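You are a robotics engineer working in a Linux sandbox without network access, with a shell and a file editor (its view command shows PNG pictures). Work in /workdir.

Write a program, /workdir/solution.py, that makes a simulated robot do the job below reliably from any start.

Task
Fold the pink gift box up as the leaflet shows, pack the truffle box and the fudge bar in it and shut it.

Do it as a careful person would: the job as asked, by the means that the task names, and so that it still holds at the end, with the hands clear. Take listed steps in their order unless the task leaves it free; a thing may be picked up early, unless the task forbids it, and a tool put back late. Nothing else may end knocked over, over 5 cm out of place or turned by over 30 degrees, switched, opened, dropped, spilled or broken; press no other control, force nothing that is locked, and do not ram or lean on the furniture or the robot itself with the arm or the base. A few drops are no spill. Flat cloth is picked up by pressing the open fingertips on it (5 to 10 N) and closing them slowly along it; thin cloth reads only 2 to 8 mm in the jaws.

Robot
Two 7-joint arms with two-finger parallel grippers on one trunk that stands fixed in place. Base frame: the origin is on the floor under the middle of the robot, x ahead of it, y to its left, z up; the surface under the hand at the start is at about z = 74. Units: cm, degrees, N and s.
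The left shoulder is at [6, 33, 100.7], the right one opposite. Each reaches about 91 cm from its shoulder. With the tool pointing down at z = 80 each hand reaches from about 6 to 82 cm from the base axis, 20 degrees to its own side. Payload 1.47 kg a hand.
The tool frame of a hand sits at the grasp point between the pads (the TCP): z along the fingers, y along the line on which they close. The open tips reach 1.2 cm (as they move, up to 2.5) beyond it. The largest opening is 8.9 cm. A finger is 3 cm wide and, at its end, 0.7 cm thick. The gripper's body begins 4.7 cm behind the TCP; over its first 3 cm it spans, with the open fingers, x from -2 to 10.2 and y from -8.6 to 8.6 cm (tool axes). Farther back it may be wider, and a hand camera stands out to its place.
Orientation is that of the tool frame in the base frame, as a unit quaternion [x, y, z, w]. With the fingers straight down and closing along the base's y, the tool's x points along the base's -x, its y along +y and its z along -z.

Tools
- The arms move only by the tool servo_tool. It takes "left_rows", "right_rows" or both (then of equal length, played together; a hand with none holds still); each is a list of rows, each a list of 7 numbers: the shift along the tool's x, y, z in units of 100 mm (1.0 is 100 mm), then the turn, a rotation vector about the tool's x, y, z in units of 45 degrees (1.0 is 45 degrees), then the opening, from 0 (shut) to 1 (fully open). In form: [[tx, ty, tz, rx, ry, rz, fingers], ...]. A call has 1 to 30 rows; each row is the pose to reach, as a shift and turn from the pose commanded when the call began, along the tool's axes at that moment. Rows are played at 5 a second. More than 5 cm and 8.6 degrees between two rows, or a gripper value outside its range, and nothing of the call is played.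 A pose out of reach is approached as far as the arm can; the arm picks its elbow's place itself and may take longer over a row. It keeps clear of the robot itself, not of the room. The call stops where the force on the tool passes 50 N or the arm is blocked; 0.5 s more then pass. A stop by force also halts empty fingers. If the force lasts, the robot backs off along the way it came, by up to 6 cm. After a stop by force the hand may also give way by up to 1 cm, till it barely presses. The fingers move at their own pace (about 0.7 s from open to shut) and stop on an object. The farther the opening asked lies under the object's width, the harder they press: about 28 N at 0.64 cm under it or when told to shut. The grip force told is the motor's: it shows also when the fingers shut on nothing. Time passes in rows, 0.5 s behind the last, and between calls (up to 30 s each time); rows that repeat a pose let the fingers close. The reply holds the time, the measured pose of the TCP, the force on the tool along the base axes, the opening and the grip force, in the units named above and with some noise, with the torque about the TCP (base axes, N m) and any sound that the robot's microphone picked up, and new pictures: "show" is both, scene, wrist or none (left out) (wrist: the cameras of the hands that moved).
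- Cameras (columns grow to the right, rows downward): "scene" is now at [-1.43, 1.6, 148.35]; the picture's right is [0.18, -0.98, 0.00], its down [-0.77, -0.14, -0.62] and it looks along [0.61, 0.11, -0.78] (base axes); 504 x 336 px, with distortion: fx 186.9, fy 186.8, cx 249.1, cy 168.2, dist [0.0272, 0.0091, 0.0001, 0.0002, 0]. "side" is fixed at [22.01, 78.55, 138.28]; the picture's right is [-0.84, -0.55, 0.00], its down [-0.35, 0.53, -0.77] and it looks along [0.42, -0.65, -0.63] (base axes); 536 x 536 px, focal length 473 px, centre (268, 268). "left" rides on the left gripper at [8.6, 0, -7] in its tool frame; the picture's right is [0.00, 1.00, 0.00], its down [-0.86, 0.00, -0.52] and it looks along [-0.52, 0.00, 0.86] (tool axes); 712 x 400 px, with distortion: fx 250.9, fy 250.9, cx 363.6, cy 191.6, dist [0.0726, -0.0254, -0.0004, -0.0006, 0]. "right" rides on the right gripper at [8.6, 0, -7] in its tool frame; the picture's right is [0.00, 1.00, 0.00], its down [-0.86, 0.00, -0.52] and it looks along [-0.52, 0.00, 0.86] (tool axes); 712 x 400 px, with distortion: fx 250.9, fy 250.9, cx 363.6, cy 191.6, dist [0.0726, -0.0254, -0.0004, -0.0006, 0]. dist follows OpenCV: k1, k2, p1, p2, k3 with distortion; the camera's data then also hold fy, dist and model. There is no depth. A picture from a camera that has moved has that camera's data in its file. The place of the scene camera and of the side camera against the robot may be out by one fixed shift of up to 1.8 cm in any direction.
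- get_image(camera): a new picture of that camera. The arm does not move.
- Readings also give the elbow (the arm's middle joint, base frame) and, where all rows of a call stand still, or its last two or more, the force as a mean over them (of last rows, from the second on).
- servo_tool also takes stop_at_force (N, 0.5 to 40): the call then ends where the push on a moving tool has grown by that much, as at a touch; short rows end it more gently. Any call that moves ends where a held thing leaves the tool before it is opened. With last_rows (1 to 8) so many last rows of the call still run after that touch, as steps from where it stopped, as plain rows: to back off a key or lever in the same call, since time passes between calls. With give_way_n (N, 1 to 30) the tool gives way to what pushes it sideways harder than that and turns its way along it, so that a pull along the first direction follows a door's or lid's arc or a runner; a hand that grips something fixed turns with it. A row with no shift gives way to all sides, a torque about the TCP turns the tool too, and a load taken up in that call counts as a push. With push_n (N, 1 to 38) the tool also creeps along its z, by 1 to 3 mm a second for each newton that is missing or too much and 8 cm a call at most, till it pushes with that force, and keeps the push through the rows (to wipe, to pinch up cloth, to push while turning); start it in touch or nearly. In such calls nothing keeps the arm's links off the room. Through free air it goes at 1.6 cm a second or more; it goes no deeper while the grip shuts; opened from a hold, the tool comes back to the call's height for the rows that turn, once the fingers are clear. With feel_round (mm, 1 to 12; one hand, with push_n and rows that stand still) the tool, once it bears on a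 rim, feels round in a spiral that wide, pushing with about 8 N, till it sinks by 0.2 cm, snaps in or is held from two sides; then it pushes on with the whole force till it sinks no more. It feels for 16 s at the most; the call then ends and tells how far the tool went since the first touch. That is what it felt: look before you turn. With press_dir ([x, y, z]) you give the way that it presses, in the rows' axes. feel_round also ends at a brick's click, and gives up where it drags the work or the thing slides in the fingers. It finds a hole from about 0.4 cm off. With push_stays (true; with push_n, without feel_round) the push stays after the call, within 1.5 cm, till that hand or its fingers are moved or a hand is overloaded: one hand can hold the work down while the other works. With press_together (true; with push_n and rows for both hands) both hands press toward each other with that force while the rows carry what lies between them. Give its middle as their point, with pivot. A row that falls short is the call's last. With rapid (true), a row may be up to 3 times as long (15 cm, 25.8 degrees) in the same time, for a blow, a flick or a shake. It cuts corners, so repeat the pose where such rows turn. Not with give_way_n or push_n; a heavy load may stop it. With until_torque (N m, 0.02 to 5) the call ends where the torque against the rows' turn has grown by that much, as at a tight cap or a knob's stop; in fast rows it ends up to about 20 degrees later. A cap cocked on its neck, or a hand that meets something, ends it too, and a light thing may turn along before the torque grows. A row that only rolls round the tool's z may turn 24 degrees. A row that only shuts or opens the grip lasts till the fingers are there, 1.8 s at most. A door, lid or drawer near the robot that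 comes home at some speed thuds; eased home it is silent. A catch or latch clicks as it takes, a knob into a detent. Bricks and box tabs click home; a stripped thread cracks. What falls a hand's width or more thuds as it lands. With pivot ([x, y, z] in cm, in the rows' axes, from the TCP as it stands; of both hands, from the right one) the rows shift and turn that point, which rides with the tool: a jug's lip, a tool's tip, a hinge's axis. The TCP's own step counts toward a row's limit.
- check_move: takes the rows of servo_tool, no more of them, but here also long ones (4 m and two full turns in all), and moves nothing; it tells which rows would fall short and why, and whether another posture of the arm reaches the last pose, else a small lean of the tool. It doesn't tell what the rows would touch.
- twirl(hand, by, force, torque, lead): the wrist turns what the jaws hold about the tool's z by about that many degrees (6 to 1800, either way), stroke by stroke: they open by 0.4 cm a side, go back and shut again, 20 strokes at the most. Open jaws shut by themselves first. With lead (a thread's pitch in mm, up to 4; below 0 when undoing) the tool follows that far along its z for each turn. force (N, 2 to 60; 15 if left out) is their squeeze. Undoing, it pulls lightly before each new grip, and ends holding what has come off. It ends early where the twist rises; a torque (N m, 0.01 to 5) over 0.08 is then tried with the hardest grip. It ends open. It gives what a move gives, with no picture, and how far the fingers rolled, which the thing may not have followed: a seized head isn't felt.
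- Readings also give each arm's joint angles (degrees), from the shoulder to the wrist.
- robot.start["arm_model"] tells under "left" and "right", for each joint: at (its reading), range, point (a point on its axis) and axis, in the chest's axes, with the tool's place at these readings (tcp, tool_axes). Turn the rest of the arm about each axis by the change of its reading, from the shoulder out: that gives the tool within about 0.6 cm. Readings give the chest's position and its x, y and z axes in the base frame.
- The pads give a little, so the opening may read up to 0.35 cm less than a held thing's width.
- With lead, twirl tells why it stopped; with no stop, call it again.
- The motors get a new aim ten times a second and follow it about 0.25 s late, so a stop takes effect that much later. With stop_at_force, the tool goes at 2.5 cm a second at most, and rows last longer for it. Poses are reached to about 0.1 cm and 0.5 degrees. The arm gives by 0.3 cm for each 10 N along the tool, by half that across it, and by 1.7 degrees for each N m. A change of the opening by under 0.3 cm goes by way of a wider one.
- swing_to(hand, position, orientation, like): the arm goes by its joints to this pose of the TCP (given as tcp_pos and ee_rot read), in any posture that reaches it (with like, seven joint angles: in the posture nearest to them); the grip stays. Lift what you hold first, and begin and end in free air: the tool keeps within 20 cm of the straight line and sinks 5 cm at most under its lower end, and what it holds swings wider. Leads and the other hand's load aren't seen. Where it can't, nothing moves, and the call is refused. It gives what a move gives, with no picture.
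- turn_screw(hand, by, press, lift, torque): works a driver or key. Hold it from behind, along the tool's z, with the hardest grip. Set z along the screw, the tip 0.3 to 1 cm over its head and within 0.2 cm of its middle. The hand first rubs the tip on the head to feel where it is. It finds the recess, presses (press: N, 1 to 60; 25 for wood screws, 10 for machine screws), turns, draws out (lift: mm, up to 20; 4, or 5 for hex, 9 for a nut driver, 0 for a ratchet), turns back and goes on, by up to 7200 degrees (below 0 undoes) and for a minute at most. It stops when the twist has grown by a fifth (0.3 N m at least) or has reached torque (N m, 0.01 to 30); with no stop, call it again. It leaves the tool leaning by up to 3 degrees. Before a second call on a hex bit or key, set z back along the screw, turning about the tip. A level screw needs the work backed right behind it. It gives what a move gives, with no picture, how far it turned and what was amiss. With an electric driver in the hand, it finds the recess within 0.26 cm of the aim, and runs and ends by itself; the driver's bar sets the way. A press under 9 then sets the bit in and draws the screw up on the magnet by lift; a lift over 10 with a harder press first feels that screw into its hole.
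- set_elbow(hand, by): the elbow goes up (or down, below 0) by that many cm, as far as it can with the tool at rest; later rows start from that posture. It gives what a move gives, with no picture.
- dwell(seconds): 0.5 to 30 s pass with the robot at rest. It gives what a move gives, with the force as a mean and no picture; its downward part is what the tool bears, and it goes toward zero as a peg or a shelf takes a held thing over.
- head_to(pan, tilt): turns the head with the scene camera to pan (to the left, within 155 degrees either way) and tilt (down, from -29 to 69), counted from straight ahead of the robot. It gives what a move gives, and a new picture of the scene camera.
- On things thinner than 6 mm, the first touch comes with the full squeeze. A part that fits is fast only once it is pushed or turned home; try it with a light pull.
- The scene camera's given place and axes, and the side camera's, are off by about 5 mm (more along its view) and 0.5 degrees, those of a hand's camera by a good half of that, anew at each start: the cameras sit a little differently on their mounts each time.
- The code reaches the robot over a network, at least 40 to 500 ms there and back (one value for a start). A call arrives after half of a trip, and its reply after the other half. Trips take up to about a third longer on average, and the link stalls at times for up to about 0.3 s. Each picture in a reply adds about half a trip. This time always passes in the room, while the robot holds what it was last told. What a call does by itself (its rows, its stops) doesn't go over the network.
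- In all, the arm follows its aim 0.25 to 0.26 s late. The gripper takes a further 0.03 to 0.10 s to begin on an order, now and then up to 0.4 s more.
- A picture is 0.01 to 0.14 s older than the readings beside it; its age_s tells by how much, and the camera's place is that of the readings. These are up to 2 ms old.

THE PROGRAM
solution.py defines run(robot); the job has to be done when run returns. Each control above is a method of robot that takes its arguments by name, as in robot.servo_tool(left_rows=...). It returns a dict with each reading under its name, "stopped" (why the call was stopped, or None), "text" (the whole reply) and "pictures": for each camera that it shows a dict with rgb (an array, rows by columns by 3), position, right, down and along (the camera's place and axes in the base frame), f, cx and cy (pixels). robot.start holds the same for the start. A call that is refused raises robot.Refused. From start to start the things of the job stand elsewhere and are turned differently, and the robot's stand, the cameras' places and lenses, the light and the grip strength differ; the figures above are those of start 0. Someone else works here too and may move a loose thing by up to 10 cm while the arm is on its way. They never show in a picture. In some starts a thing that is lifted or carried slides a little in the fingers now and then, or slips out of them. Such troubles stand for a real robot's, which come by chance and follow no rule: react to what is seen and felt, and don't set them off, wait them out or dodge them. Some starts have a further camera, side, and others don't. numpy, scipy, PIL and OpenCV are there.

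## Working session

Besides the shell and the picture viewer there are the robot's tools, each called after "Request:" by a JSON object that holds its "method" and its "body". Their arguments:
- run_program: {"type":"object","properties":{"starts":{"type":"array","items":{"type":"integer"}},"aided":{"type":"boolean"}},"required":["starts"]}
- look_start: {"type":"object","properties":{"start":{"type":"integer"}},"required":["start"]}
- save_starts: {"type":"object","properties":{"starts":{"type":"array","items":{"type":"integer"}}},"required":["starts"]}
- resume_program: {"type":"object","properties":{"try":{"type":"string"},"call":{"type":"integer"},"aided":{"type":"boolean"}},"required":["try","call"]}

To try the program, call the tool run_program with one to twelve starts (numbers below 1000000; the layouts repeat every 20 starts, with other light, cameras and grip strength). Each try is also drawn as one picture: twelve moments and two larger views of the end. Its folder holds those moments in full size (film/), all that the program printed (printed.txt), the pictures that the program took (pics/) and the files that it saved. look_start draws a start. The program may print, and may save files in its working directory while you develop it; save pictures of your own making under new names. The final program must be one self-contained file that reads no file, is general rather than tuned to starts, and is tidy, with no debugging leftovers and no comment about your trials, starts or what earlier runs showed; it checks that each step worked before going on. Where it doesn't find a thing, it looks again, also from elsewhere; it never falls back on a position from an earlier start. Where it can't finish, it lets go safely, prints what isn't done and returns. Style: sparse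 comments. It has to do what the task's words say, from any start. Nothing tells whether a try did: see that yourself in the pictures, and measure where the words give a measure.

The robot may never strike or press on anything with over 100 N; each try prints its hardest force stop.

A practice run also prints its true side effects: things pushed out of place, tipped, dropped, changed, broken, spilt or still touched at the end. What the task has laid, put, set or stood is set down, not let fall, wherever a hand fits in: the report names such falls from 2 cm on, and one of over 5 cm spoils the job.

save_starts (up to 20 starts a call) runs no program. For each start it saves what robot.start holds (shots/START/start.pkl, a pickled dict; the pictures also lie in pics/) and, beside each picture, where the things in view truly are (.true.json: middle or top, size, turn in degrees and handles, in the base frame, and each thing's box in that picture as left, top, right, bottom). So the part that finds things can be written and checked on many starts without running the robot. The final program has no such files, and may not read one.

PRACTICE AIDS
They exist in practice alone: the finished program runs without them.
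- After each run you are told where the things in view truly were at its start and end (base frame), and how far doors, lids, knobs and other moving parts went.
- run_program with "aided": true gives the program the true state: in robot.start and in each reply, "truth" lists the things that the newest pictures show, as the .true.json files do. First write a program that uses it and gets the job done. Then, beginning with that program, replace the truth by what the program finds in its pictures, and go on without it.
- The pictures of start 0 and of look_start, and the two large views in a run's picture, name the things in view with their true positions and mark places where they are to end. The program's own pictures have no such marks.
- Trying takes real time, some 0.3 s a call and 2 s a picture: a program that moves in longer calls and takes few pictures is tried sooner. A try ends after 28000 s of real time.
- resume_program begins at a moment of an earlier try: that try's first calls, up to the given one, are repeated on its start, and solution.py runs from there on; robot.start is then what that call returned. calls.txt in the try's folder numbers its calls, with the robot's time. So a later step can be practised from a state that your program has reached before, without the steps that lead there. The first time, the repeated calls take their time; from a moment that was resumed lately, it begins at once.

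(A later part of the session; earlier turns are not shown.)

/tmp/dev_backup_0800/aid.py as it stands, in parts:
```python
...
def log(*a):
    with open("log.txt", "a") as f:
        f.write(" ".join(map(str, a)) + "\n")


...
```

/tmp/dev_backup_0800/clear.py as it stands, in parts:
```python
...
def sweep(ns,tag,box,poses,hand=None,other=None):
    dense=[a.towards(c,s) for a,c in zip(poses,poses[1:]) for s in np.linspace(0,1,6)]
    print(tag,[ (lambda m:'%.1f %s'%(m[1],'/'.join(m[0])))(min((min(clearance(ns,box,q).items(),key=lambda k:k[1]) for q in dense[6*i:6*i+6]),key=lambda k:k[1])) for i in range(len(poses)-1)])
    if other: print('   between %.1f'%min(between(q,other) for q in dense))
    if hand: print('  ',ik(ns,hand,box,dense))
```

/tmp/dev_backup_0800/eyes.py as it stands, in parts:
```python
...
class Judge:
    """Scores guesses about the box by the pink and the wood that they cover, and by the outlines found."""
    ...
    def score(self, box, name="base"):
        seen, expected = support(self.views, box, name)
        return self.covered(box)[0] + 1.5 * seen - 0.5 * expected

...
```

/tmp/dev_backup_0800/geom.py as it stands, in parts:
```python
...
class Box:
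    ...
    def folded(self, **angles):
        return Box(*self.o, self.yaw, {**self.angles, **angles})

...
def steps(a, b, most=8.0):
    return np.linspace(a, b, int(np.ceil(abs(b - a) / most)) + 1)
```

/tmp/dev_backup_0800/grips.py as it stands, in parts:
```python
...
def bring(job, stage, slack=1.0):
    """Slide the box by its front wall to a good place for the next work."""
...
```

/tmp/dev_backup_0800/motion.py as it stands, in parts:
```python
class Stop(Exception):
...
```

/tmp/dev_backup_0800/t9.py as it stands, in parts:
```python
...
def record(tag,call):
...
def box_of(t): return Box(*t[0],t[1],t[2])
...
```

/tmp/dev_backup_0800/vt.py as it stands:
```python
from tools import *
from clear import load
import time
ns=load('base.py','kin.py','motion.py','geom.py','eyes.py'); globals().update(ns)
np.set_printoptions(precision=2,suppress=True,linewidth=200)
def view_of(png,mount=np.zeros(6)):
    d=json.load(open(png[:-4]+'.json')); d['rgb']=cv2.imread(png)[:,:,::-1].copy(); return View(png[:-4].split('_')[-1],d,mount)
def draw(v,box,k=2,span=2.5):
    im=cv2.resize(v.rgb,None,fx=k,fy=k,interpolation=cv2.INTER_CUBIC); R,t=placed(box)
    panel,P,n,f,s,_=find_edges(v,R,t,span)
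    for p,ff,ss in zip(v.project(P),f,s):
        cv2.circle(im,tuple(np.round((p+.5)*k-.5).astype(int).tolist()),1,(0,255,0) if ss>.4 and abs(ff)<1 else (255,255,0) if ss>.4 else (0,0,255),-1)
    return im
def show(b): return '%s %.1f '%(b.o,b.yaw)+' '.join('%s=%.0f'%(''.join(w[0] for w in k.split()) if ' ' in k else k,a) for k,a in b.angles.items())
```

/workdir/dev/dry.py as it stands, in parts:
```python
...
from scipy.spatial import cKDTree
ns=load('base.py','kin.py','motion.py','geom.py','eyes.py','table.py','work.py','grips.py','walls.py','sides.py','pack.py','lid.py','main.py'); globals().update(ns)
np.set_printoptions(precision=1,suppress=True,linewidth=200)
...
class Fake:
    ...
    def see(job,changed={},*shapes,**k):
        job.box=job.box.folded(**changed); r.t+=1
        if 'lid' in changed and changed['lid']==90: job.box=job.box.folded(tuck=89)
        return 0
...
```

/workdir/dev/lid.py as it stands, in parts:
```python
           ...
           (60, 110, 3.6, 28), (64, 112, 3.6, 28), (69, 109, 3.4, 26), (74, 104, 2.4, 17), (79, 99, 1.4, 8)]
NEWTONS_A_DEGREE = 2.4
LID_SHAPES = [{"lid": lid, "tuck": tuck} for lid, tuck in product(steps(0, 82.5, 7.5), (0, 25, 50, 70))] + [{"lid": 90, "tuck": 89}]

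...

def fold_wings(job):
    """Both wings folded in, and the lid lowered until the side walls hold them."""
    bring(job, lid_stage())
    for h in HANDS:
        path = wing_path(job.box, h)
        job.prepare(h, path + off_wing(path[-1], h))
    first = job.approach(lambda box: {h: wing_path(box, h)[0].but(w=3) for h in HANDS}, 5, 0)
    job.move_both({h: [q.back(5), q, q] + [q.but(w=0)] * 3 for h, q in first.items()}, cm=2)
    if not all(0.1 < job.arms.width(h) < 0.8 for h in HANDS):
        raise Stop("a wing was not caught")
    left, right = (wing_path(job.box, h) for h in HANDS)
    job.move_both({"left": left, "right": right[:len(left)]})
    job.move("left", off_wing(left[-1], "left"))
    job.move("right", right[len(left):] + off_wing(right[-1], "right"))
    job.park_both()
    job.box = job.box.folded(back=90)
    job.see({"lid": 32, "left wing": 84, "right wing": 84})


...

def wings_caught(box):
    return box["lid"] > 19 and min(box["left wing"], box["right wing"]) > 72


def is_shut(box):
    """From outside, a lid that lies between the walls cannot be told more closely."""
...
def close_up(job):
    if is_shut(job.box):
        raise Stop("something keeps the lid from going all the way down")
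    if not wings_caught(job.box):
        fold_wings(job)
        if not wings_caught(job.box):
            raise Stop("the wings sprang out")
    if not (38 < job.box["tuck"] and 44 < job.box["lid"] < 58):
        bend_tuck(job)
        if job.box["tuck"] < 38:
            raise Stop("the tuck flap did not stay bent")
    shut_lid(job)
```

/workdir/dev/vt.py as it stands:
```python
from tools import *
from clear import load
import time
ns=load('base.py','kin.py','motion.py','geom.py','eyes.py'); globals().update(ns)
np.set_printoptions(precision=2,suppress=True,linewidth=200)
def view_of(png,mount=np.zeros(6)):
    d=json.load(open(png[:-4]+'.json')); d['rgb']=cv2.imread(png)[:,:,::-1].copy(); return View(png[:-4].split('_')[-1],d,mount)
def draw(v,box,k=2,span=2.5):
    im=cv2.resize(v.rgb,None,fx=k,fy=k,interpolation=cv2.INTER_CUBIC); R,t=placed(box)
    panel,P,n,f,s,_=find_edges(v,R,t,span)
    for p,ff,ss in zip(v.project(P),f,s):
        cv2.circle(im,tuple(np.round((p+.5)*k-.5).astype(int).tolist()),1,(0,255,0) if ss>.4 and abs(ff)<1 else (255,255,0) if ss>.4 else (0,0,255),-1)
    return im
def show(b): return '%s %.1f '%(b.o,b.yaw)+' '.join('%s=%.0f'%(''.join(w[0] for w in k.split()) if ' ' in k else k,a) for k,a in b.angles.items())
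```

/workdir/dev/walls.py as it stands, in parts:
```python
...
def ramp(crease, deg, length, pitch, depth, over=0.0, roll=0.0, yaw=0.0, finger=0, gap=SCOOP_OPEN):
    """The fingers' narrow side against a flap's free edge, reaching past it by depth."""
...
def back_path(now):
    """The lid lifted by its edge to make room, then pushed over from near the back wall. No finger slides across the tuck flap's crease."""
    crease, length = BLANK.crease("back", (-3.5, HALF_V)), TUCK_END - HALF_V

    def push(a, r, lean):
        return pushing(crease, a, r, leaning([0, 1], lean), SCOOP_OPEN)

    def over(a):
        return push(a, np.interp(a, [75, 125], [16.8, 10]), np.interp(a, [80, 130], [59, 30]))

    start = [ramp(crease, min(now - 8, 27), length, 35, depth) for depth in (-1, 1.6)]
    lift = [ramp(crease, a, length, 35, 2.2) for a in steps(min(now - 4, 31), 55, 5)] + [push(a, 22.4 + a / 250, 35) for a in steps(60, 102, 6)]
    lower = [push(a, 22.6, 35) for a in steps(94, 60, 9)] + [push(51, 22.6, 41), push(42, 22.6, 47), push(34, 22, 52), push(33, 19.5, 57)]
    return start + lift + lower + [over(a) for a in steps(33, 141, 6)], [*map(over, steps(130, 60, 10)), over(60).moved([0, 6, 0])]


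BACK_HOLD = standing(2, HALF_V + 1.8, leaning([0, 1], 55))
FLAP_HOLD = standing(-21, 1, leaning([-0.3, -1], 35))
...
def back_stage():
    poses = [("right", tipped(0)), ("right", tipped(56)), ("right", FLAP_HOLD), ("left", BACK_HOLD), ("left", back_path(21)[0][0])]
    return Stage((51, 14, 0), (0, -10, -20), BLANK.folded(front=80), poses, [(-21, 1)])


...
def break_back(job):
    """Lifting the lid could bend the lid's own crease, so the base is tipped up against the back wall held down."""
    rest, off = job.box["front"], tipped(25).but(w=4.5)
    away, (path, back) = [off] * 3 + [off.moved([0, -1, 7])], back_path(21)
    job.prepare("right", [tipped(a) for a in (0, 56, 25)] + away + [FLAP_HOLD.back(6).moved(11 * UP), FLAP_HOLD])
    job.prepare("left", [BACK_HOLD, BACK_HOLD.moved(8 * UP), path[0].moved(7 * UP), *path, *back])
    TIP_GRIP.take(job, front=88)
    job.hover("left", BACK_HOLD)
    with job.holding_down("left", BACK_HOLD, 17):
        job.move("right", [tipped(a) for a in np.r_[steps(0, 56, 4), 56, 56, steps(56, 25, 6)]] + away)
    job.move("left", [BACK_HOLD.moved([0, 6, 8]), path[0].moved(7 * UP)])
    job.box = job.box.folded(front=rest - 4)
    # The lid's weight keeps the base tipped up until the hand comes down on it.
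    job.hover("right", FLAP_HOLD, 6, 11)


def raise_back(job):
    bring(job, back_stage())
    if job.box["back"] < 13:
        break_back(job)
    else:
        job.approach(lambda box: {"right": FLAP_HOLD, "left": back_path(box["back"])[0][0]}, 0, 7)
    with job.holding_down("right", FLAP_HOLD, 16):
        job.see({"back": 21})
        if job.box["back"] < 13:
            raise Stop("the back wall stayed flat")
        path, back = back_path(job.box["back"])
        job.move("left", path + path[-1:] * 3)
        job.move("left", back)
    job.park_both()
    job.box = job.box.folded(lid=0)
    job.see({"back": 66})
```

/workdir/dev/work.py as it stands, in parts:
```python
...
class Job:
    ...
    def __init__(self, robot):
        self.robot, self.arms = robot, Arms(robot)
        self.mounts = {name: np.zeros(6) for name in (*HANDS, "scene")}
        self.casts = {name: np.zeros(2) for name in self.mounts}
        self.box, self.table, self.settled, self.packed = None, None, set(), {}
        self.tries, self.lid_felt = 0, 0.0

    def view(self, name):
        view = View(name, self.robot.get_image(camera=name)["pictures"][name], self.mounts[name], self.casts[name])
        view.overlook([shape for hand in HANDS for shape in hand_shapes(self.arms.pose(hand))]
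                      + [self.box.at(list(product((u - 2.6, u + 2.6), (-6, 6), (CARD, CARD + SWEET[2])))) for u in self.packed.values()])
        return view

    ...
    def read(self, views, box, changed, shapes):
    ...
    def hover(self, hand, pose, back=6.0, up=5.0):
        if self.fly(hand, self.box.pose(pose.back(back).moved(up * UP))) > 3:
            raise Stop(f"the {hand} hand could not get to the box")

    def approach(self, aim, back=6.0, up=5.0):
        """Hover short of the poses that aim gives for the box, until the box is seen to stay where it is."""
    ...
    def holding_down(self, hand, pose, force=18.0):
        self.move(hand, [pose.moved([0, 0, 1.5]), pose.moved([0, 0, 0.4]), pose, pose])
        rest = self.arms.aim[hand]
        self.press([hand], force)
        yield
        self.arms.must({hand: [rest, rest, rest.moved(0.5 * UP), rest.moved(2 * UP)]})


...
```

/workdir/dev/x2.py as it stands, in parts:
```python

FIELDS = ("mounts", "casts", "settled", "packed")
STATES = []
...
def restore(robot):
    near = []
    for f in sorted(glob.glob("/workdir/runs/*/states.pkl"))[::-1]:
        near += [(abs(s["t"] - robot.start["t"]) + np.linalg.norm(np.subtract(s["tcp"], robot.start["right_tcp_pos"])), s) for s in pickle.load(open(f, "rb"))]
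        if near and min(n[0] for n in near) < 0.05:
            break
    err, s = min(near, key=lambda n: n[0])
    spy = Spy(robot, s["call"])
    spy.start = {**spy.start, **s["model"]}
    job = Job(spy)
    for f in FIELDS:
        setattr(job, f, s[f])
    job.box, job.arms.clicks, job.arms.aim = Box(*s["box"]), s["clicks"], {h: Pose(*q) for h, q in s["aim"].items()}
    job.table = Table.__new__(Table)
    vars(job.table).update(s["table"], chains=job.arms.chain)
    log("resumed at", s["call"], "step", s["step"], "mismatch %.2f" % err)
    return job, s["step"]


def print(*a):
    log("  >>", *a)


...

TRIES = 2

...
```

```bash
cd /workdir/dev; ./lf 068_start23 | sed -n '/^#2/,$p'; sed -n '/break_back/p' /workdir/runs/068_start23/trace.txt | sed -E "s/servo play<//; s/, '[-0-9 ]+'//g" | cut -c1-150 | head -14; ./lf 068_start32 | sed -n '/^#2/,/^#3/p; /^#9/,$p'; sed -n '/fold_wings/p' /workdir/runs/068_start32/trace.txt | grep servo | sed -E "s/servo play<//; s/, '[-0-9 ]+'//g" | cut -c1-150 | tail -22; for d in /workdir/runs/06[468]*; do grep -h "raise_back.*back=" $d/log.txt | sed -E 's/.*back=([0-9]+).*\| err[-0-9. ]*/\1 /; s/ e\[.*//' | tr '\n' ';'; done
```

```text
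#2 folding the back wall up @68 t=127 (57,15,-22)
  approach 408/447 w3 [71 t=135]  | err -0.10 -0.00 0.0 
  bring 515/542 w2 [80 t=154]  | err -0.06 0.03 0.1 
  approach 390/432 w7 [83 t=159]  | err -0.09 0.04 0.3 
   ! [90] stopped in row 20 (right hand): the held thing left the tool
  raise_back 118/147 w5 [99 t=194] back=12 | err -0.03 0.16 0.2 
  >> folding the back wall up: the back wall stayed flat
  attempt 560/887 w35 [107 t=208] front=68 back=0 | err -0.07 -0.16 -0.1 front-12 back-12 Rfe-5 TILT 12
  >> folding the back wall up: the right hand missed the card
FAILED folding the back wall up 115
81 158.7 fly<hover<approach<take<break_back<raise [('l', 0, 8.86, [0.2, -0.2, -0.6]), ('r', 13, 3.99, [-0.3, 0.0, 0.2])]
82 158.7 get_i view<see<see<approach<take<break_back<raise_b [('l', 0, 0, None), ('r', 0, 0, None)]
83 158.7 get_i view<see<see<approach<take<break_back<raise_b [('l', 0, 0, None), ('r', 0, 0, None)]
84 163.3 take<break_back<raise_back [('l', 0, 8.86, [-0.07, 0.1, 0.06]), ('r', 8, 0.29, [-0.01, 0.3, 0.15])]
85 165.3 set<take<break_back<raise_back [('l', 0, 8.86, [0.16, 0.08, -0.02]), ('r', 6, 0.29, [0.01, 0.23, -0.48])]
86 167.2 fly<hover<break_back<raise_back [('l', 5, 0.01, [-0.4, -0.4, -0.3]), ('r', 0, 0.29, [-0.4, 0.7, 0.1])]
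87 169.0 holding_down<__enter__<break_back<raise_ [('l', 5, 0.01, [-0.2, -0.4, 0.6]), ('r', 0, 0.29, [0.4, -1.0, -0.3])]
88 170.9 press<holding_down<__enter__<break_back< [('l', 5, 0.01, [1.5, -0.09, 8.34]), ('r', 0, 0.29, [-0.08, 0.14, -0.25])]
89 172.8 press<holding_down<__enter__<break_back< [('l', 5, 0.01, [1.12, 0.57, 14.28]), ('r', 0, 0.29, [0.18, -0.08, -0.34])]
90 177.5 break_back<raise_back [('l', 0, 0.01, [-1.4, 0.9, 2.1]), ('r', 29, 0.01, [-0.1, -0.5, 0.0])]
91 180.7 break_back<raise_back [('l', 9, 0.01, [-0.9, -0.6, 18.1]), ('r', 9, 4.52, [-0.9, -0.3, -0.6])]
92 182.4 holding_down<__exit__<break_back<raise_b [('l', 4, 0.01, [-0.2, 0.3, -0.4]), ('r', 0, 4.52, [-0.2, 0.3, -0.1])]
93 185.4 break_back<raise_back [('l', 7, 4.48, [0.9, 0.6, 0.4]), ('r', 0, 4.52, [0.0, 0.0, 0.6])]
94 188.2 fly<hover<break_back<raise_back [('l', 0, 4.48, [0.2, 0.0, -0.2]), ('r', 10, 0.0, [-0.1, 0.0, -0.5])]
#2 folding the back wall up @46 t=78 (43,18,8)
  approach 377/411 w2 [49 t=86]  | err -0.06 0.04 -0.1 
  bring 511/550 w1 [59 t=104]  | err -0.00 0.06 -0.1 
  approach 385/445 w9 [64 t=113]  | err -0.02 0.00 0.3 
   ! [73] stopped in row 20 (right hand): the held thing left the tool
  raise_back 105/148 w7 [84 t=151] back=12 | err 0.08 0.24 0.1 
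  >> folding the back wall up: the back wall stayed flat
  attempt 567/849 w26 [92 t=165] front=83 Lfe=-30 back=0 moved [-0.4, -0.3] -0.9 | err -0.00 -0.12 -0.2 front+4 back-12 Rfe-5 TILT 12
  raise_back 79/95 w7 [116 t=212] back=19 moved [0.1, -0.4] 0.9 | err 0.07 0.29 0.2 
  raise_back 464/479 w2 [126 t=239] Rfe=-24 back=64 moved [-0.0, -0.5] -1.0 | err 0.05 0.04 -0.2 
#3 folding the ears in @126 t=239 (49,13,-1)
#9 shutting the lid @312 t=615 (49,14,-88)
  approach 196/204 w4 [315 t=617]  | err -0.04 -0.03 0.3 
  bring 227/241 w6 [322 t=631]  | err -0.04 0.08 -0.3 
  approach 96/107 w20 [328 t=640]  | err -0.13 0.23 0.5 
  fold_wings 280/283 w4 [340 t=672] lid=26 Lw=95 Rw=65 moved [-0.1, 0.4] -0.5 | err -0.04 0.04 -0.0 Lw+11 Rw-18
  >> shutting the lid: the wings sprang out
  attempt 538/558 w5 [344 t=677]  | err -0.06 -0.09 0.0 Lw+9 Rw-17
   ! [354] left hand out of reach, : row 20 (row 20: the arm would meet the other arm; short by 0.8 cm and 4.0 degrees)
  >> shutting the lid: the left or right hand was held up
FAILED shutting the lid 361
316 621.3 take<bring<fold_wings<close_up [('l', 0, 8.91, [-0.16, 0.05, -0.13]), ('r', 8, 0.25, [-0.22, -0.07, 0.09])]
317 623.2 set<take<bring<fold_wings<close_up [('l', 0, 8.91, [0.09, -0.25, 0.16]), ('r', 6, 0.25, [-0.37, -0.23, 0.83])]
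318 626.8 bring<fold_wings<close_up [('l', 0, 8.91, [0.4, -1.0, 0.1]), ('r', 15, 0.25, [-0.2, 0.4, 1.3])]
319 628.5 leave<bring<fold_wings<close_up [('l', 0, 8.91, [-0.1, -0.05, 0.02]), ('r', 3, 4.47, [-0.28, -0.08, 0.01])]
320 631.4 fly<park<leave<bring<fold_wings<close_up [('l', 0, 8.91, [-0.2, 0.7, -0.2]), ('r', 11, 8.9, [0.3, -0.7, -0.2])]
324 636.2 swing<prepare<prepare<fold_wings<close_u [('l', 0, 8.91, [0.15, 0.44, 0.13]), ('r', 2, 8.9, [-0.45, 0.11, 0.17])]
325 638.2 fly<hover<approach<fold_wings<close_up [('l', 6, 2.94, [-0.3, 0.6, 0.0]), ('r', 0, 8.9, [0.7, 0.5, 0.1])]
326 640.3 fly<hover<approach<fold_wings<close_up [('l', 0, 2.94, [0.6, 0.5, -0.5]), ('r', 6, 2.94, [1.1, 0.0, 0.0])]
329 644.0 fold_wings<close_up [('l', 8, 0.29, [-0.22, -0.03, -0.2]), ('r', 8, 0.3, [-0.16, 0.02, 0.05])]
330 650.0 fold_wings<close_up [('l', 26, 0.31, [-0.6, -2.2, -1.9]), ('r', 26, 0.32, [1.8, 2.2, 1.6])]
331 653.0 fold_wings<close_up [('l', 10, 2.43, [-0.2, -0.8, 0.8]), ('r', 0, 0.32, [-1.1, 0.1, 4.0])]
332 658.5 fold_wings<close_up [('l', 0, 2.43, [-0.2, -0.1, -0.1]), ('r', 23, 2.4, [0.2, 0.0, -1.1])]
333 660.5 fly<park<park_both<fold_wings<close_up [('l', 7, 8.9, [-0.4, -0.8, -0.3]), ('r', 0, 2.4, [-1.1, 0.4, 0.1])]
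335 665.4 swing<park<park_both<fold_wings<close_up [('l', 2, 8.9, [-0.14, -0.09, -0.14]), ('r', 0, 2.4, [0.11, -0.04, 0.05])]
336 667.6 fly<park<park_both<fold_wings<close_up [('l', 0, 8.9, [-0.7, 0.1, -0.3]), ('r', 8, 8.83, [-0.1, -0.1, -0.8])]
338 672.1 swing<park<park_both<fold_wings<close_up [('l', 0, 8.9, [0.0, -0.01, -0.08]), ('r', 2, 8.83, [0.08, 0.14, 0.0])]
346 686.5 swing<prepare<prepare<fold_wings<close_u [('l', 2, 8.9, [-0.13, -0.14, -0.05]), ('r', 0, 8.83, [0.16, 0.21, 0.02])]
348 691.1 swing<prepare<prepare<fold_wings<close_u [('l', 0, 8.9, [0.09, 0.09, -0.07]), ('r', 2, 8.83, [0.07, 0.07, 0.19])]
349 695.5 fly<hover<approach<fold_wings<close_up [('l', 14, 3.04, [1.0, -0.1, 0.2]), ('r', 0, 8.83, [0.9, -0.4, 0.6])]
350 697.7 fly<hover<approach<fold_wings<close_up [('l', 0, 3.04, [0.2, -0.9, 0.8]), ('r', 8, 2.99, [-0.5, 0.2, 0.5])]
353 702.0 fold_wings<close_up [('l', 8, 0.35, [0.17, -3.62, -0.26]), ('r', 8, 0.64, [0.01, 3.07, 1.27])]
354 708.3 fold_wings<close_up [('l', 26, 0.33, [-1.0, 2.8, -4.5]), ('r', 26, 0.31, [1.1, -1.9, 2.5])]
18 ;65 ;19 ;65 ;18 Lfe-4;64 ;19 ;65 ;18 ;65 ;19 ;64 ;19 ;66 ;20 Lfe-4;64 ;20 Lfe-4;63 ;12 ;19 ;65 ;18 Lfe-4;65 ;12 ;19 ;64 ;18 Lfe-4;64 ;19 Lfe-4;65 ;19 ;65 ;
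```

```bash
cd /workdir/dev; cat t9.py | head -30; grep -n "^class Judge" -A45 eyes.py; grep -n "^def sweep" -A4 eyes.py; python3 t9.py 068_start32 340 | cut -c1-300
```

```text
from vt import *
import pic
def record(tag,call):
    run=sorted(glob.glob('/workdir/runs/%s*'%tag))[-1]
    r=[r for r in pickle.load(open(run+'/sees.pkl','rb')) if r['call']==call][0]
    fs=sorted(glob.glob(run+'/pics/*.png')); V=[]
    P={n:f for t,n,f in pic.pictures(tag)}
    for name,n,pos in r['shots']:
        v=view_of(P[n],r['mounts'][name]); v.set_cast(r['casts'][name]); V.append(v)
        assert np.allclose(v.told[0],pos,atol=.02),(P[n],pos)
    return r,V
def box_of(t): return Box(*t[0],t[1],t[2])
if __name__=='__main__':
    ims=[]
    for c in sys.argv[2:]:
        r,V=record(sys.argv[1],int(c))
        for v in V[:2]:
            im=draw(v,box_of(r['got']),1); ims+=[im,np.uint8(np.dstack([v.pink,v.wood,0*v.pink])*255)]
    save('a.png',montage(ims,2),0.8)
199:class Judge:
200-    """Scores guesses about the box by the pink and the wood that they cover, and by the outlines found."""
201-
202-    def __init__(self, views, box):
203-        self.views, self.grids = views, []
204-        for view in views:
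205-            uv = np.stack(np.meshgrid(*[np.arange(3.0, n, 6) for n in view.rgb.shape[1::-1]]), -1).reshape(-1, 2)
206-            rays = view.rays(uv)
207-            near = np.linalg.norm(np.cross(rays, box.at([0, 6, 3]) - view.pos), axis=1) / np.linalg.norm(rays, axis=1) < 29
208-            self.grids.append((view.pos, rays[near], *(sample(image, uv[near]) for image in (view.evidence, view.pink, view.wood))))
209-
210-    def covered(self, box):
211-        R, t = placed(box)
212-        hits = [np.isfinite(first_hit(R, t, origin, rays)[0]) for origin, rays, *_ in self.grids]
213-        return np.sum([[values[hit].sum() for values in grid[2:]] for hit, grid in zip(hits, self.grids)], 0)
214-
215-    def score(self, box, name="base"):
216-        seen, expected = support(self.views, box, name)
217-        return self.covered(box)[0] + 1.5 * seen - 0.5 * expected
218-
219-    def trusts(self, box, stray=0.04):
220-        _, pink, wood = self.covered(box)
221-        seen, expected = support(self.views, box)
222-        return wood < stray * pink and seen > max(40, 0.25 * expected)
223-
224-    def scan(self, box, guesses):
225-        """The best of these guesses about some creases, with a slight liking for the angles expected."""
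226-        def worth(guess):
227-            return self.score(box.folded(**guess), next(iter(guess))) - 0.15 * sum(abs(a - box[name]) for name, a in guess.items())
228-
229-        return box.folded(**max([{name: box[name] for name in guesses[0]}, *guesses], key=worth))
9:def sweep(name):
10-    return [{name: angle} for angle in steps(*SWEEP[name.split()[-1]], 5)]
11-
12-
13-def carried_by(name):
```

View /workdir/pics/a.png

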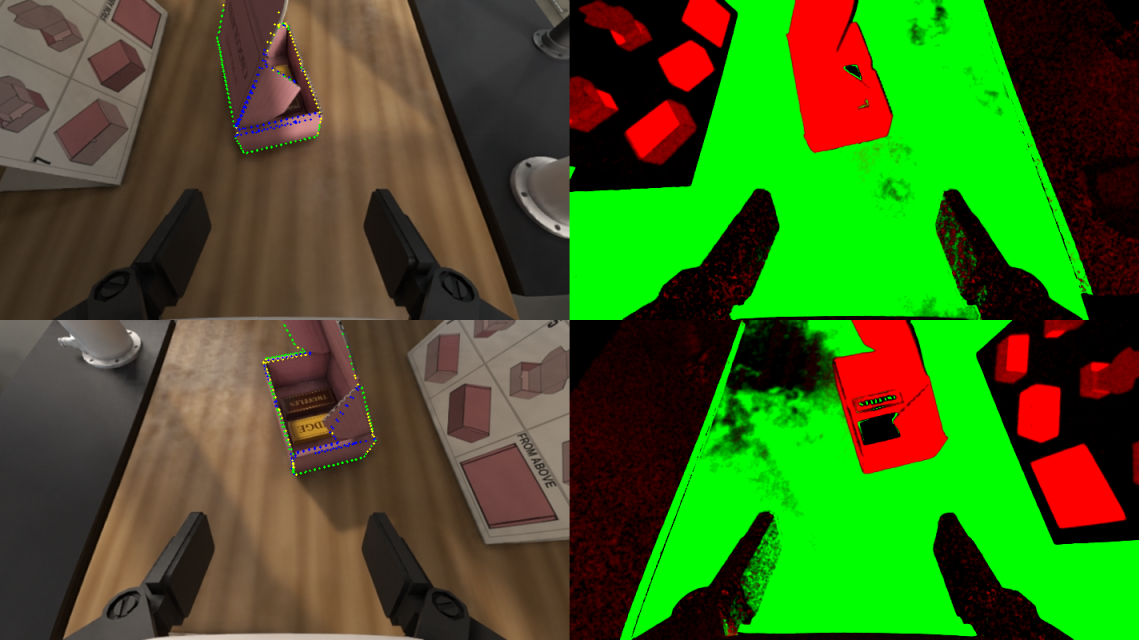

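```bash
cd /workdir/dev; cat > t35.py <<'E'
from t9 import *
import re,os
for d in sorted(glob.glob('/workdir/runs/06[3468]*')):
    for l in open(d+'/log.txt'):
        m=re.match(r'  (fold_wings|attempt) .*?\[(\d+) t=(\d+)',l)
        if m and (m[1]=='fold_wings' or d.endswith('32') and m[2]=='344'):
            r,V=record(os.path.basename(d),int(m[2])); box=box_of(r['got']).folded(**{'left wing':84,'right wing':84}); J=Judge(V,box); T=r['true'][2]
            out=[]
            for w in ('left wing','right wing'):
                s=np.array([J.score(box.folded(**{w:a}),w) for a in (84,35,45,55,65,75,95)]); out.append(np.round(s[1:]-s[0]).astype(int).tolist())
            print(d[-11:],m[2],'lid %.0f/%.0f'%(box['lid'],T['lid']),'true %.0f %.0f'%(T['left wing'],T['right wing']),*out)
E
OMP_NUM_THREADS=1 python3 t35.py
```

```text
Traceback (most recent call last):
  File "/workdir/dev/t35.py", line 11, in <module>
    print(d[-11:],m[2],'lid %.0f/%.0f'%(box['lid'],T['lid']),'true %.0f %.0f'%(T['left wing'],T['right wing']),*out)
                                                   ~^^^^^^^
KeyError: 'lid'
```

```bash
cd /workdir/dev; sed -i "s/T\['lid'\]/T.get('lid',-1)/; s/T\['left wing'\]/T.get('left wing',-1)/; s/T\['right wing'\]/T.get('right wing',-1)/" t35.py; OMP_NUM_THREADS=1 python3 t35.py; grep -n "^def fit" -A42 eyes.py
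```

```text
063_start22 346 lid 35/-1 true 86 86 [-38, -33, -29, -22, -15, 3] [-2, -2, -3, 0, 1, -2]
063_start46 372 lid 35/-1 true 86 86 [-33, -28, -25, -21, -15, 5] [-2, -2, -2, 0, 0, 0]
064_start21 347 lid 24/-1 true 80 80 [-38, -32, -26, -22, -15, 3] [7, 6, 6, 1, 2, 10]
064_start25 356 lid 32/-1 true 86 86 [-13, -8, -10, -8, -3, 0] [-16, -16, -14, -12, -13, 0]
064_start30 325 lid 23/-1 true 80 80 [-38, -33, -29, -24, -15, -2] [4, 3, 3, -2, 2, 9]
066_start27 330 lid 33/-1 true 86 86 [-38, -33, -25, -21, -16, 5] [-9, -10, -9, -3, -1, -5]
066_start34 324 lid 36/-1 true 86 86 [-29, -26, -22, -15, -10, 8] [-6, -6, -6, -4, -3, -5]
066_start35 308 lid 25/-1 true 83 83 [-36, -32, -27, -22, -15, 0] [3, 3, 3, 2, 2, 10]
066_start36 335 lid 26/-1 true 83 83 [-35, -30, -25, -22, -11, 3] [2, 1, 1, 1, -2, 10]
068_start20 362 lid 25/-1 true 83 82 [-35, -29, -24, -21, -14, 2] [5, 4, 4, 3, 0, 12]
068_start24 316 lid 34/-1 true 86 86 [-36, -31, -26, -20, -14, 6] [-4, -4, -5, -2, -2, -6]
068_start31 304 lid 35/-1 true 86 86 [-37, -33, -26, -20, -13, 5] [-1, -1, -2, 1, 1, -4]
068_start32 340 lid 26/-1 true 84 84 [-36, -32, -26, -22, -12, 7] [1, 1, 1, 1, -4, -5]
068_start32 344 lid 28/-1 true 84 84 [-53, -47, -37, -30, -18, 0] [-9, -8, -3, 4, 4, -6]
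068_start37 314 lid 36/-1 true 86 86 [-23, -22, -19, -14, -8, 8] [0, -1, 0, 1, 0, -2]
068_start38 345 lid 23/-1 true 80 80 [-33, -28, -24, -20, -15, -2] [5, 4, 4, -2, 2, 9]
068_start39 325 lid 32/-1 true 86 86 [-11, -9, -11, -8, -2, 2] [-18, -19, -18, -16, -16, -4]
145:def fit(views, box, free, mounts=None, spans=(12, 9, 6, 4, 3, 2, 2)):
146-    """Move the box and the free creases (name: doubt in degrees) until the outlines meet the pictures.
147-
148-    With mounts, also find how the cameras sit."""
149-    cameras = list(mounts or ())
150-    doubt = np.array([3, 3, 1e-4, 5, *free.values()]
151-                     + [d for name in cameras for d in [0.3 if name in HANDS else 1.5] * 3 + [0.008] * 3], float)
152-    x = np.r_[box.o, box.yaw, [box.angles.get(name, 0.0) for name in free], [m for name in cameras for m in mounts[name]]]
153-    prior = np.r_[x[:4 + len(free)], np.zeros(6 * len(cameras))]
154-    for span in spans:
155-        R, t = placed(box)
156-        H, g = np.diag(doubt ** -2), (prior - x) / doubt ** 2
157-        for view in views:
158-            panel, points, normal, found, sure, _ = find_edges(view, R, t, span)
159-            J = np.zeros((len(found), len(x)))
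160-            J[:, :3], J[:, 3] = normal, np.radians(np.cross(points - box.o, normal)[:, 2])
161-            for k, name in enumerate(free):
162-                crease = box.crease(name)
163-                J[:, 4 + k] = MOVES[name][panel] * np.radians(np.cross(points - box.at(crease.o), normal) @ box.R @ crease.axis)
164-            if view.name in cameras:
165-                k = 4 + len(free) + 6 * cameras.index(view.name)
166-                J[:, k:k + 3], J[:, k + 3:k + 6] = -normal @ view.R, -np.cross(points - view.pos, normal) @ view.R
167-            weight = sure / (1 + (found / (0.35 * span)) ** 2) / 2
168-            H, g = H + (J.T * weight) @ J, g + (J.T * weight) @ found
169-        x = x + np.linalg.solve(H, g)
170-        box = Box(*x[:4], {**box.angles, **dict(zip(free, x[4:]))})
171-        for k, name in enumerate(cameras):
172-            mounts[name] = x[4 + len(free) + 6 * k:][:6]
173-        for view in views:
174-            if view.name in cameras:
175-                view.set_mount(mounts[view.name])
176-    return box
177-
178-
179-def support(views, box, name="base"):
180-    """How many points of the outline of a panel and of those it carries are seen in place, and how many should be."""
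181-    R, t = placed(box)
182-    found, sure, outermost = map(np.concatenate, zip(*[find_edges(view, R, t, 2.5, MOVES[name])[3:] for view in views]))
183-    seen = sure * (np.abs(found) < 1.8)
184-    return seen.sum(), np.maximum(seen, outermost).sum()
185-
186-
187-def search(views, box, reach_cm, reach_deg, step):
```

```bash
cd /workdir/dev; python3 - <<'E'
s=open('walls.py').read()
s=s.replace("ramp(crease, min(now - 8, 27), length, 35, depth) for depth in (-1, 1.6)]","ramp(crease, np.clip(now - 8, 4, 27), length, 35, depth) for depth in (-1, 1.6)]")
s=s.replace("steps(min(now - 4, 31), 55, 5)]","steps(np.clip(now - 4, 7, 31), 55, 5)]")
s=s.replace('''    with job.holding_down("left", BACK_HOLD, 17):
''','''    with job.holding_down("left", BACK_HOLD, 17):
        job.back_creased = True
''')
s=s.replace('''    # The lid's weight keeps the base tipped up until the hand comes down on it.
    job.hover("right", FLAP_HOLD, 6, 11)
''','''    job.hover("right", FLAP_HOLD, 6, 11)
''')
s=s.replace('''    bring(job, back_stage())
    if job.box["back"] < 13:
        break_back(job)
    else:
        job.approach(lambda box: {"right": FLAP_HOLD, "left": back_path(box["back"])[0][0]}, 0, 7)
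    with job.holding_down("right", FLAP_HOLD, 16):
        job.see({"back": 21})
        if job.box["back"] < 13:
            raise Stop("the back wall stayed flat")
''','''    """Once the crease has given, the lid's weight keeps the base tipped up until a hand comes down on it."""
    if job.box["back"] > 35 or not job.back_creased:
        bring(job, back_stage())
    if job.back_creased:
        job.hover("left", back_path(job.box["back"])[0][0], 0, 12)
        job.hover("right", FLAP_HOLD, 6, 11)
    else:
        break_back(job)
    with job.holding_down("right", FLAP_HOLD, 16):
        job.see({"back": 21}, *[sweep("front")] * bool(job.tries))
        job.back_creased = job.box["back"] > 8
        if not job.back_creased:
            raise Stop("the back wall stayed flat")
''')
open('walls.py','w').write(s)
s=open('work.py').read()
s=s.replace("self.tries, self.lid_felt = 0, 0.0","self.tries, self.back_creased, self.lid_felt = 0, False, 0.0")
open('work.py','w').write(s)
s=open('lid.py').read()
s=s.replace('''    job.box = job.box.folded(back=90)
    job.see({"lid": 32, "left wing": 84, "right wing": 84})
''','''    job.box = job.box.folded(back=90, **dict.fromkeys(WINGS, 84))
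    job.settled |= WINGS
    job.see({"lid": 32})
    if not wings_caught(job):
        job.box = job.box.folded(**dict.fromkeys(WINGS, 52))
        job.settled -= WINGS
        raise Stop("the wings sprang out")
''')
s=s.replace('''def wings_caught(box):
    return box["lid"] > 19 and min(box["left wing"], box["right wing"]) > 72


''','')
s=s.replace('''def fold_wings(job):''','''def wings_caught(job):
    """Only caught wings keep the lid down. Pink on pink they hardly show, so one counts as out only where that is plain."""
    box, judge = job.box, Judge([job.view(name) for name in job.mounts], job.box)
    return box["lid"] > 19 and all(judge.score(box.folded(**{wing: 52}), wing) < judge.score(box, wing) + 15 for wing in WINGS)


def fold_wings(job):''')
s=s.replace('''    if not wings_caught(job.box):
        fold_wings(job)
        if not wings_caught(job.box):
            raise Stop("the wings sprang out")
''','''    if job.box["lid"] < 19 or not WINGS <= job.settled:
        fold_wings(job)
''')
s=s.replace("NEWTONS_A_DEGREE = 2.4\n",'WINGS, NEWTONS_A_DEGREE = {"left wing", "right wing"}, 2.4\n')
open('lid.py','w').write(s)
s=open('x2.py').read()
s=s.replace('FIELDS = ("mounts", "casts", "settled", "packed")','FIELDS = ("mounts", "casts", "settled", "packed", "back_creased")').replace("setattr(job, f, s[f])","setattr(job, f, s.get(f, False))").replace("TRIES = 2","TRIES = 3")
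open('x2.py','w').write(s)
E
grep -n "class J" -A6 dry.py | cut -c1-200; ./mk; OMP_NUM_THREADS=1 timeout 200 python3 dry.py 3 2>&1| tail -3; ./lf 068_start38 | sed -n '/^#7/,/^#8/p'; grep -n "class J\|J=" dry.py | cut -c1-220
```

```text
102:    class J:
103-        def __init__(s,*a): pass
104-        def trusts(s,b,*a): return True
105-    saved=dict(ns)
106-    def see(job,changed={},*shapes,**k):
107-        job.box=job.box.folded(**changed); r.t+=1
108-        if 'lid' in changed and changed['lid']==90: job.box=job.box.folded(tuck=89)
  File "<string>", line 1745, in wings_caught
  File "<string>", line 1745, in <genexpr>
AttributeError: 'J' object has no attribute 'score'
#7 packing the truffle box @244 t=489 (49,17,-89)
  pack 267/274 w15 [246 t=489] back=90 moved [-0.2, -0.3] 0.7 | err -0.08 -0.04 0.3 
  truffle box [248] at [47.1  7.5  0.6] err [ 0.2  0.1 -0.6] 2 tilt 0
  truffle box [253] at [47.4  7.4  0.6] err [-0.  -0.  -0.6] 0 tilt 0
  truffle box [255] at [47.4  7.5  0.6] err [ 0.  -0.1 -0.6] 1 tilt 0
   ! [259] stopped in row 7 (right hand): the held thing left the tool
  >> packing the truffle box: the right hand was held up
  attempt 553/564 w8 [266 t=525]  | err -0.05 -0.04 0.1 
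  pack 271/277 w18 [268 t=525]  | err -0.07 -0.03 0.2 
  truffle box [270] at [47.2  7.6  0.6] err [ 0.1  0.2 -0.6] 1 tilt 0
  truffle box [275] at [47.6  7.7  0.6] err [-0.1 -0.1 -0.6] -0 tilt 0
  truffle box [277] at [47.5  7.7  0.6] err [-0.  -0.1 -0.6] 2 tilt 0
  overhang 0.1 true [-0.   0.  -0.1]
  pack 86/96 w15 [287 t=567]  | err -0.03 0.23 0.4 
  truffle box [288] at [-3.2  0.4  0.3] err [-0.1 -0.   0. ] -0 tilt 0
#8 packing the fudge bar @291 t=576 (49,17,-88)
102:    class J:
```

```bash
cd /workdir/dev; sed -i 's/^        def trusts(s,b,\*a): return True/&\n        def score(s,*a): return 0/' dry.py; OMP_NUM_THREADS=1 timeout 200 python3 dry.py 3 2>&1| tail -3; cp -r /workdir/dev /tmp/dev_backup_1030
```

```text
== 3 edge 33 wall 78 t=628 calls 224 0(55,8,-75) 1(56,14,0) 3(50,14,-90) 9(51,13,-75)
```

Request:
{"method": "run_program", "body": {"starts": [23,32,48,42,49,53,41,45,66,43], "aided": true}}

```text
start 23: the program ran to its end; ended at 797 s after 355 calls; force stops 1, the hardest at 50 N; side effects: none; picture: runs/069_start23/film.png
truly, at the start (base frame, cm): pink gift box middle [54.6, 8.3, 74.1], turned -74.0 degrees; truffle box middle [62.2, -25.9, 76.1], turned -57.0 degrees; pink gift box inside top [55.0, 8.4, 74.3], turned -74.0 degrees; fudge bar middle [71.0, -19.3, 76.1], turned -50.0 degrees; pink gift box left front ear middle [41.6, 18.6, 74.1], turned to -0.0 degrees (shut 90.0, open 0.0); pink gift box left outer wall middle [50.8, 21.8, 74.1], turned to 0.0 degrees (shut 90.0, open 0.0); pink gift box left wall top middle [49.9, 25.1, 74.1], turned to 0.0 degrees (shut 90.0, open 0.0); pink gift box left inner wall middle [48.9, 28.4, 74.1], turned to 0.0 degrees (shut 90.0, open 0.0); pink gift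 box front wall middle [45.2, 5.6, 74.1], turned to 0.0 degrees (shut 90.0, open 0.0); pink gift box left back ear middle [60.3, 23.9, 74.1], turned to 0.0 degrees (shut 90.0, open 0.0); pink gift box back wall middle [64.1, 11.0, 74.1], turned to -0.0 degrees (shut 90.0, open 0.0); pink gift box right front ear middle [49.0, -7.3, 74.1], turned to -0.0 degrees (shut 90.0, open 0.0); pink gift box left lid wing middle [70.2, 25.2, 74.1], turned to 0.0 degrees (shut 90.0, open 0.0); pink gift box right outer wall middle [58.4, -5.2, 74.1], turned to 0.0 degrees (shut 90.0, open 0.0); pink gift box lid middle [73.3, 13.6, 74.1], turned to 0.0 degrees (shut 90.0, open 0.0); pink gift box right wall top middle [59.4, -8.5, 74.1], turned to 0.0 degrees (shut 90.0, open 0.0)
truly, at the end (base frame, cm): pink gift box middle [51.0, 13.3, 74.1], turned -75.0 degrees; truffle box middle [50.3, 16.7, 75.2], turned 14.0 degrees; pink gift box inside top [51.4, 13.4, 74.3], turned -75.0 degrees; fudge bar middle [52.3, 10.5, 75.2], turned 16.0 degrees; pink gift box left wall top middle [48.3, 23.5, 80.5], turned to 78.8 degrees (shut 90.0, open 0.0); pink gift box right wall top middle [53.7, 3.2, 80.5], turned to 81.9 degrees (shut 90.0, open 0.0); pink gift box right front ear middle [50.1, 2.2, 77.3], turned to 89.6 degrees (shut 90.0, open 0.0); pink gift box left outer wall middle [48.2, 23.8, 77.3], turned to 89.7 degrees (shut 90.0, open 0.0); pink gift box left back ear middle [51.8, 24.4, 77.1], turned to 89.6 degrees (shut 90.0, open 0.0); pink gift box left lid wing middle [48.4, 22.7, 77.9], turned to 89.0 degrees (shut 90.0, open 0.0); pink gift box left inner wall middle [48.4, 23.1, 77.5], turned to 100.4 degrees (shut 90.0, open 0.0); pink gift box right outer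 wall middle [53.8, 2.8, 77.3], turned to 89.6 degrees (shut 90.0, open 0.0); pink gift box left front ear middle [44.6, 22.5, 77.3], turned to 89.6 degrees (shut 90.0, open 0.0); pink gift box right lid wing middle [53.5, 3.9, 77.9], turned to 89.0 degrees (shut 90.0, open 0.0); pink gift box right inner wall middle [53.6, 3.5, 77.4], turned to 97.4 degrees (shut 90.0, open 0.0); pink gift box right back ear middle [57.2, 4.1, 77.1], turned to 89.6 degrees (shut 90.0, open 0.0)
truly, parts that move: pink gift box left front ear turns from 90 (shut) to 0 (open) degrees: -0 at the start, -68.8 to 161.3 on the way, 89.6 at the end; pink gift box left outer wall turns from 90 (shut) to 0 (open) degrees: 0 at the start, -0.9 to 90.4 on the way, 89.7 at the end; pink gift box left wall top turns from 90 (shut) to 0 (open) degrees: 0 at the start, -0.2 to 90.5 on the way, 78.8 at the end; pink gift box left inner wall turns from 90 (shut) to 0 (open) degrees: 0 at the start, 0 to 109.6 on the way, 100.4 at the end; pink gift box front wall turns from 90 (shut) to 0 (open) degrees: 0 at the start, 0 to 158.3 on the way, 87.4 at the end; pink gift box left back ear turns from 90 (shut) to 0 (open) degrees: 0 at the start, -2.6 to 139.5 on the way, 89.6 at the end; pink gift box back wall turns from 90 (shut) to 0 (open) degrees: -0 at the start, -0 to 136.7 on the way, 91.2 at the end; pink gift box right front ear turns from 90 (shut) to 0 (open) degrees: -0 at the start, -68.8 to 167.2 on the way, 89.6 at the end

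start 32: the program ran to its end; ended at 704 s after 343 calls; force stops 0; side effects: none; picture: runs/069_start32/film.png
truly, at the start (base frame, cm): pink gift box middle [43.0, 17.3, 74.1], turned 8.0 degrees; truffle box middle [41.6, -28.4, 76.1], turned 84.0 degrees; pink gift box inside top [42.9, 17.7, 74.3], turned 8.0 degrees; fudge bar middle [30.6, -27.8, 76.1], turned 90.0 degrees; pink gift box front wall middle [44.3, 7.6, 74.1], turned to 0.0 degrees (shut 90.0, open 0.0); pink gift box right outer wall middle [56.8, 19.2, 74.1], turned to 0.0 degrees (shut 90.0, open 0.0); pink gift box right front ear middle [57.6, 9.6, 74.1], turned to -0.0 degrees (shut 90.0, open 0.0); pink gift box back wall middle [41.6, 27.1, 74.1], turned to -0.0 degrees (shut 90.0, open 0.0); pink gift box right wall top middle [60.3, 19.7, 74.1], turned to 0.0 degrees (shut 90.0, open 0.0); pink gift box right back ear middle [55.0, 28.8, 74.1], turned to 0.0 degrees (shut 90.0, open 0.0); pink gift box right inner wall middle [63.7, 20.2, 74.1], turned to 0.0 degrees (shut 90.0, open 0.0); pink gift box left outer wall middle [29.1, 15.4, 74.1], turned to 0.0 degrees (shut 90.0, open 0.0); pink gift box left front ear middle [30.9, 5.9, 74.1], turned to -0.0 degrees (shut 90.0, open 0.0); marble slab middle [36.1, -28.1, 74.6], turned 87.0 degrees; pink gift box left back ear middle [28.3, 25.1, 74.1], turned to 0.0 degrees (shut 90.0, open 0.0); pink gift box left wall top middle [25.6, 14.9, 74.1], turned to 0.0 degrees (shut 90.0, open 0.0)
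truly, at the end (base frame, cm): pink gift box middle [51.4, 13.3, 74.1], turned -75.0 degrees; truffle box middle [50.6, 16.4, 75.2], turned -164.0 degrees; pink gift box inside top [51.8, 13.4, 74.3], turned -75.0 degrees; fudge bar middle [52.2, 10.3, 75.2], turned -165.0 degrees; pink gift box left wall top middle [48.7, 23.5, 80.5], turned to 80.2 degrees (shut 90.0, open 0.0); pink gift box right wall top middle [54.1, 3.1, 80.5], turned to 82.1 degrees (shut 90.0, open 0.0); pink gift box right front ear middle [50.4, 2.2, 77.3], turned to 89.6 degrees (shut 90.0, open 0.0); pink gift box left outer wall middle [48.6, 23.8, 77.3], turned to 89.6 degrees (shut 90.0, open 0.0); pink gift box left back ear middle [52.2, 24.4, 77.1], turned to 89.6 degrees (shut 90.0, open 0.0); pink gift box left lid wing middle [48.8, 22.7, 77.9], turned to 89.0 degrees (shut 90.0, open 0.0); pink gift box left inner wall middle [48.8, 23.1, 77.5], turned to 99.0 degrees (shut 90.0, open 0.0); pink gift box right outer wall middle [54.2, 2.8, 77.3], turned to 89.6 degrees (shut 90.0, open 0.0); pink gift box left front ear middle [45.0, 22.5, 77.3], turned to 89.6 degrees (shut 90.0, open 0.0); pink gift box right lid wing middle [53.9, 3.9, 77.9], turned to 89.0 degrees (shut 90.0, open 0.0); pink gift box right inner wall middle [54.0, 3.5, 77.4], turned to 97.2 degrees (shut 90.0, open 0.0); pink gift box right back ear middle [57.6, 4.1, 77.1], turned to 89.6 degrees (shut 90.0, open 0.0)
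truly, parts that move: pink gift box front wall turns from 90 (shut) to 0 (open) degrees: 0 at the start, 0 to 158.7 on the way, 87 at the end; pink gift box right outer wall turns from 90 (shut) to 0 (open) degrees: 0 at the start, 0 to 90.8 on the way, 89.6 at the end; pink gift box right front ear turns from 90 (shut) to 0 (open) degrees: -0 at the start, -69 to 163.6 on the way, 89.6 at the end; pink gift box back wall turns from 90 (shut) to 0 (open) degrees: -0 at the start, -0 to 136.4 on the way, 91.2 at the end; pink gift box right wall top turns from 90 (shut) to 0 (open) degrees: 0 at the start, 0 to 98.9 on the way, 82.1 at the end; pink gift box right back ear turns from 90 (shut) to 0 (open) degrees: 0 at the start, -2.3 to 133.9 on the way, 89.6 at the end; pink gift box right inner wall turns from 90 (shut) to 0 (open) degrees: 0 at the start, 0 to 109.5 on the way, 97.2 at the end; pink gift box left outer wall turns from 90 (shut) to 0 (open) degrees: 0 at the start, -0.7 to 90.4 on the way, 89.6 at the end

start 48: the program ran to its end; ended at 794 s after 388 calls; force stops 0; side effects: none; picture: runs/069_start48/film.png
truly, at the start (base frame, cm): pink gift box middle [43.6, 17.1, 74.1], turned -126.0 degrees; truffle box middle [53.4, -16.3, 76.1], turned 90.0 degrees; pink gift box inside top [43.9, 16.9, 74.3], turned -126.0 degrees; fudge bar middle [42.4, -16.9, 76.1], turned 96.0 degrees; pink gift box front wall middle [35.7, 22.9, 74.1], turned to 0.0 degrees (shut 90.0, open 0.0); pink gift box left front ear middle [43.8, 33.7, 74.1], turned to -0.0 degrees (shut 90.0, open 0.0); pink gift box left outer wall middle [51.9, 28.4, 74.1], turned to 0.0 degrees (shut 90.0, open 0.0); marble slab middle [47.9, -16.6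, 74.6], turned 93.0 degrees; pink gift box back wall middle [51.5, 11.3, 74.1], turned to -0.0 degrees (shut 90.0, open 0.0); pink gift box left wall top middle [54.0, 31.2, 74.1], turned to 0.0 degrees (shut 90.0, open 0.0); pink gift box right front ear middle [27.8, 12.0, 74.1], turned to -0.0 degrees (shut 90.0, open 0.0); pink gift box right outer wall middle [35.3, 5.9, 74.1], turned to 0.0 degrees (shut 90.0, open 0.0); pink gift box right lid wing middle [52.2, -4.2, 74.1], turned to 0.0 degrees (shut 90.0, open 0.0); pink gift box left back ear middle [59.4, 22.3, 74.1], turned to 0.0 degrees (shut 90.0, open 0.0); pink gift box left inner wall middle [56.0, 34.0, 74.1], turned to 0.0 degrees (shut 90.0, open 0.0); pink gift box right back ear middle [43.4, 0.5, 74.1], turned to 0.0 degrees (shut 90.0, open 0.0)
truly, at the end (base frame, cm): pink gift box middle [51.3, 13.3, 74.1], turned -74.0 degrees; truffle box middle [51.0, 16.7, 75.2], turned -165.0 degrees; pink gift box inside top [51.7, 13.4, 74.3], turned -74.0 degrees; fudge bar middle [52.6, 10.6, 75.2], turned -164.0 degrees; marble slab middle [47.9, -16.6, 74.6], turned 93.0 degrees; pink gift box left wall top middle [48.5, 23.4, 80.5], turned to 79.3 degrees (shut 90.0, open 0.0); pink gift box right wall top middle [54.1, 3.2, 80.5], turned to 80.7 degrees (shut 90.0, open 0.0); pink gift box right front ear middle [50.4, 2.1, 77.3], turned to 89.6 degrees (shut 90.0, open 0.0); pink gift box left outer wall middle [48.4, 23.7, 77.3], turned to 89.7 degrees (shut 90.0, open 0.0); pink gift box left back ear middle [51.9, 24.4, 77.1], turned to 89.6 degrees (shut 90.0, open 0.0); pink gift box left lid wing middle [48.6, 22.7, 77.9], turned to 89.0 degrees (shut 90.0, open 0.0); pink gift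 box left inner wall middle [48.6, 23.1, 77.5], turned to 99.9 degrees (shut 90.0, open 0.0); pink gift box right outer wall middle [54.2, 2.8, 77.3], turned to 89.6 degrees (shut 90.0, open 0.0); pink gift box right lid wing middle [53.9, 3.9, 77.9], turned to 89.0 degrees (shut 90.0, open 0.0); pink gift box left front ear middle [44.8, 22.4, 77.3], turned to 89.6 degrees (shut 90.0, open 0.0); pink gift box right inner wall middle [54.0, 3.5, 77.5], turned to 98.7 degrees (shut 90.0, open 0.0)
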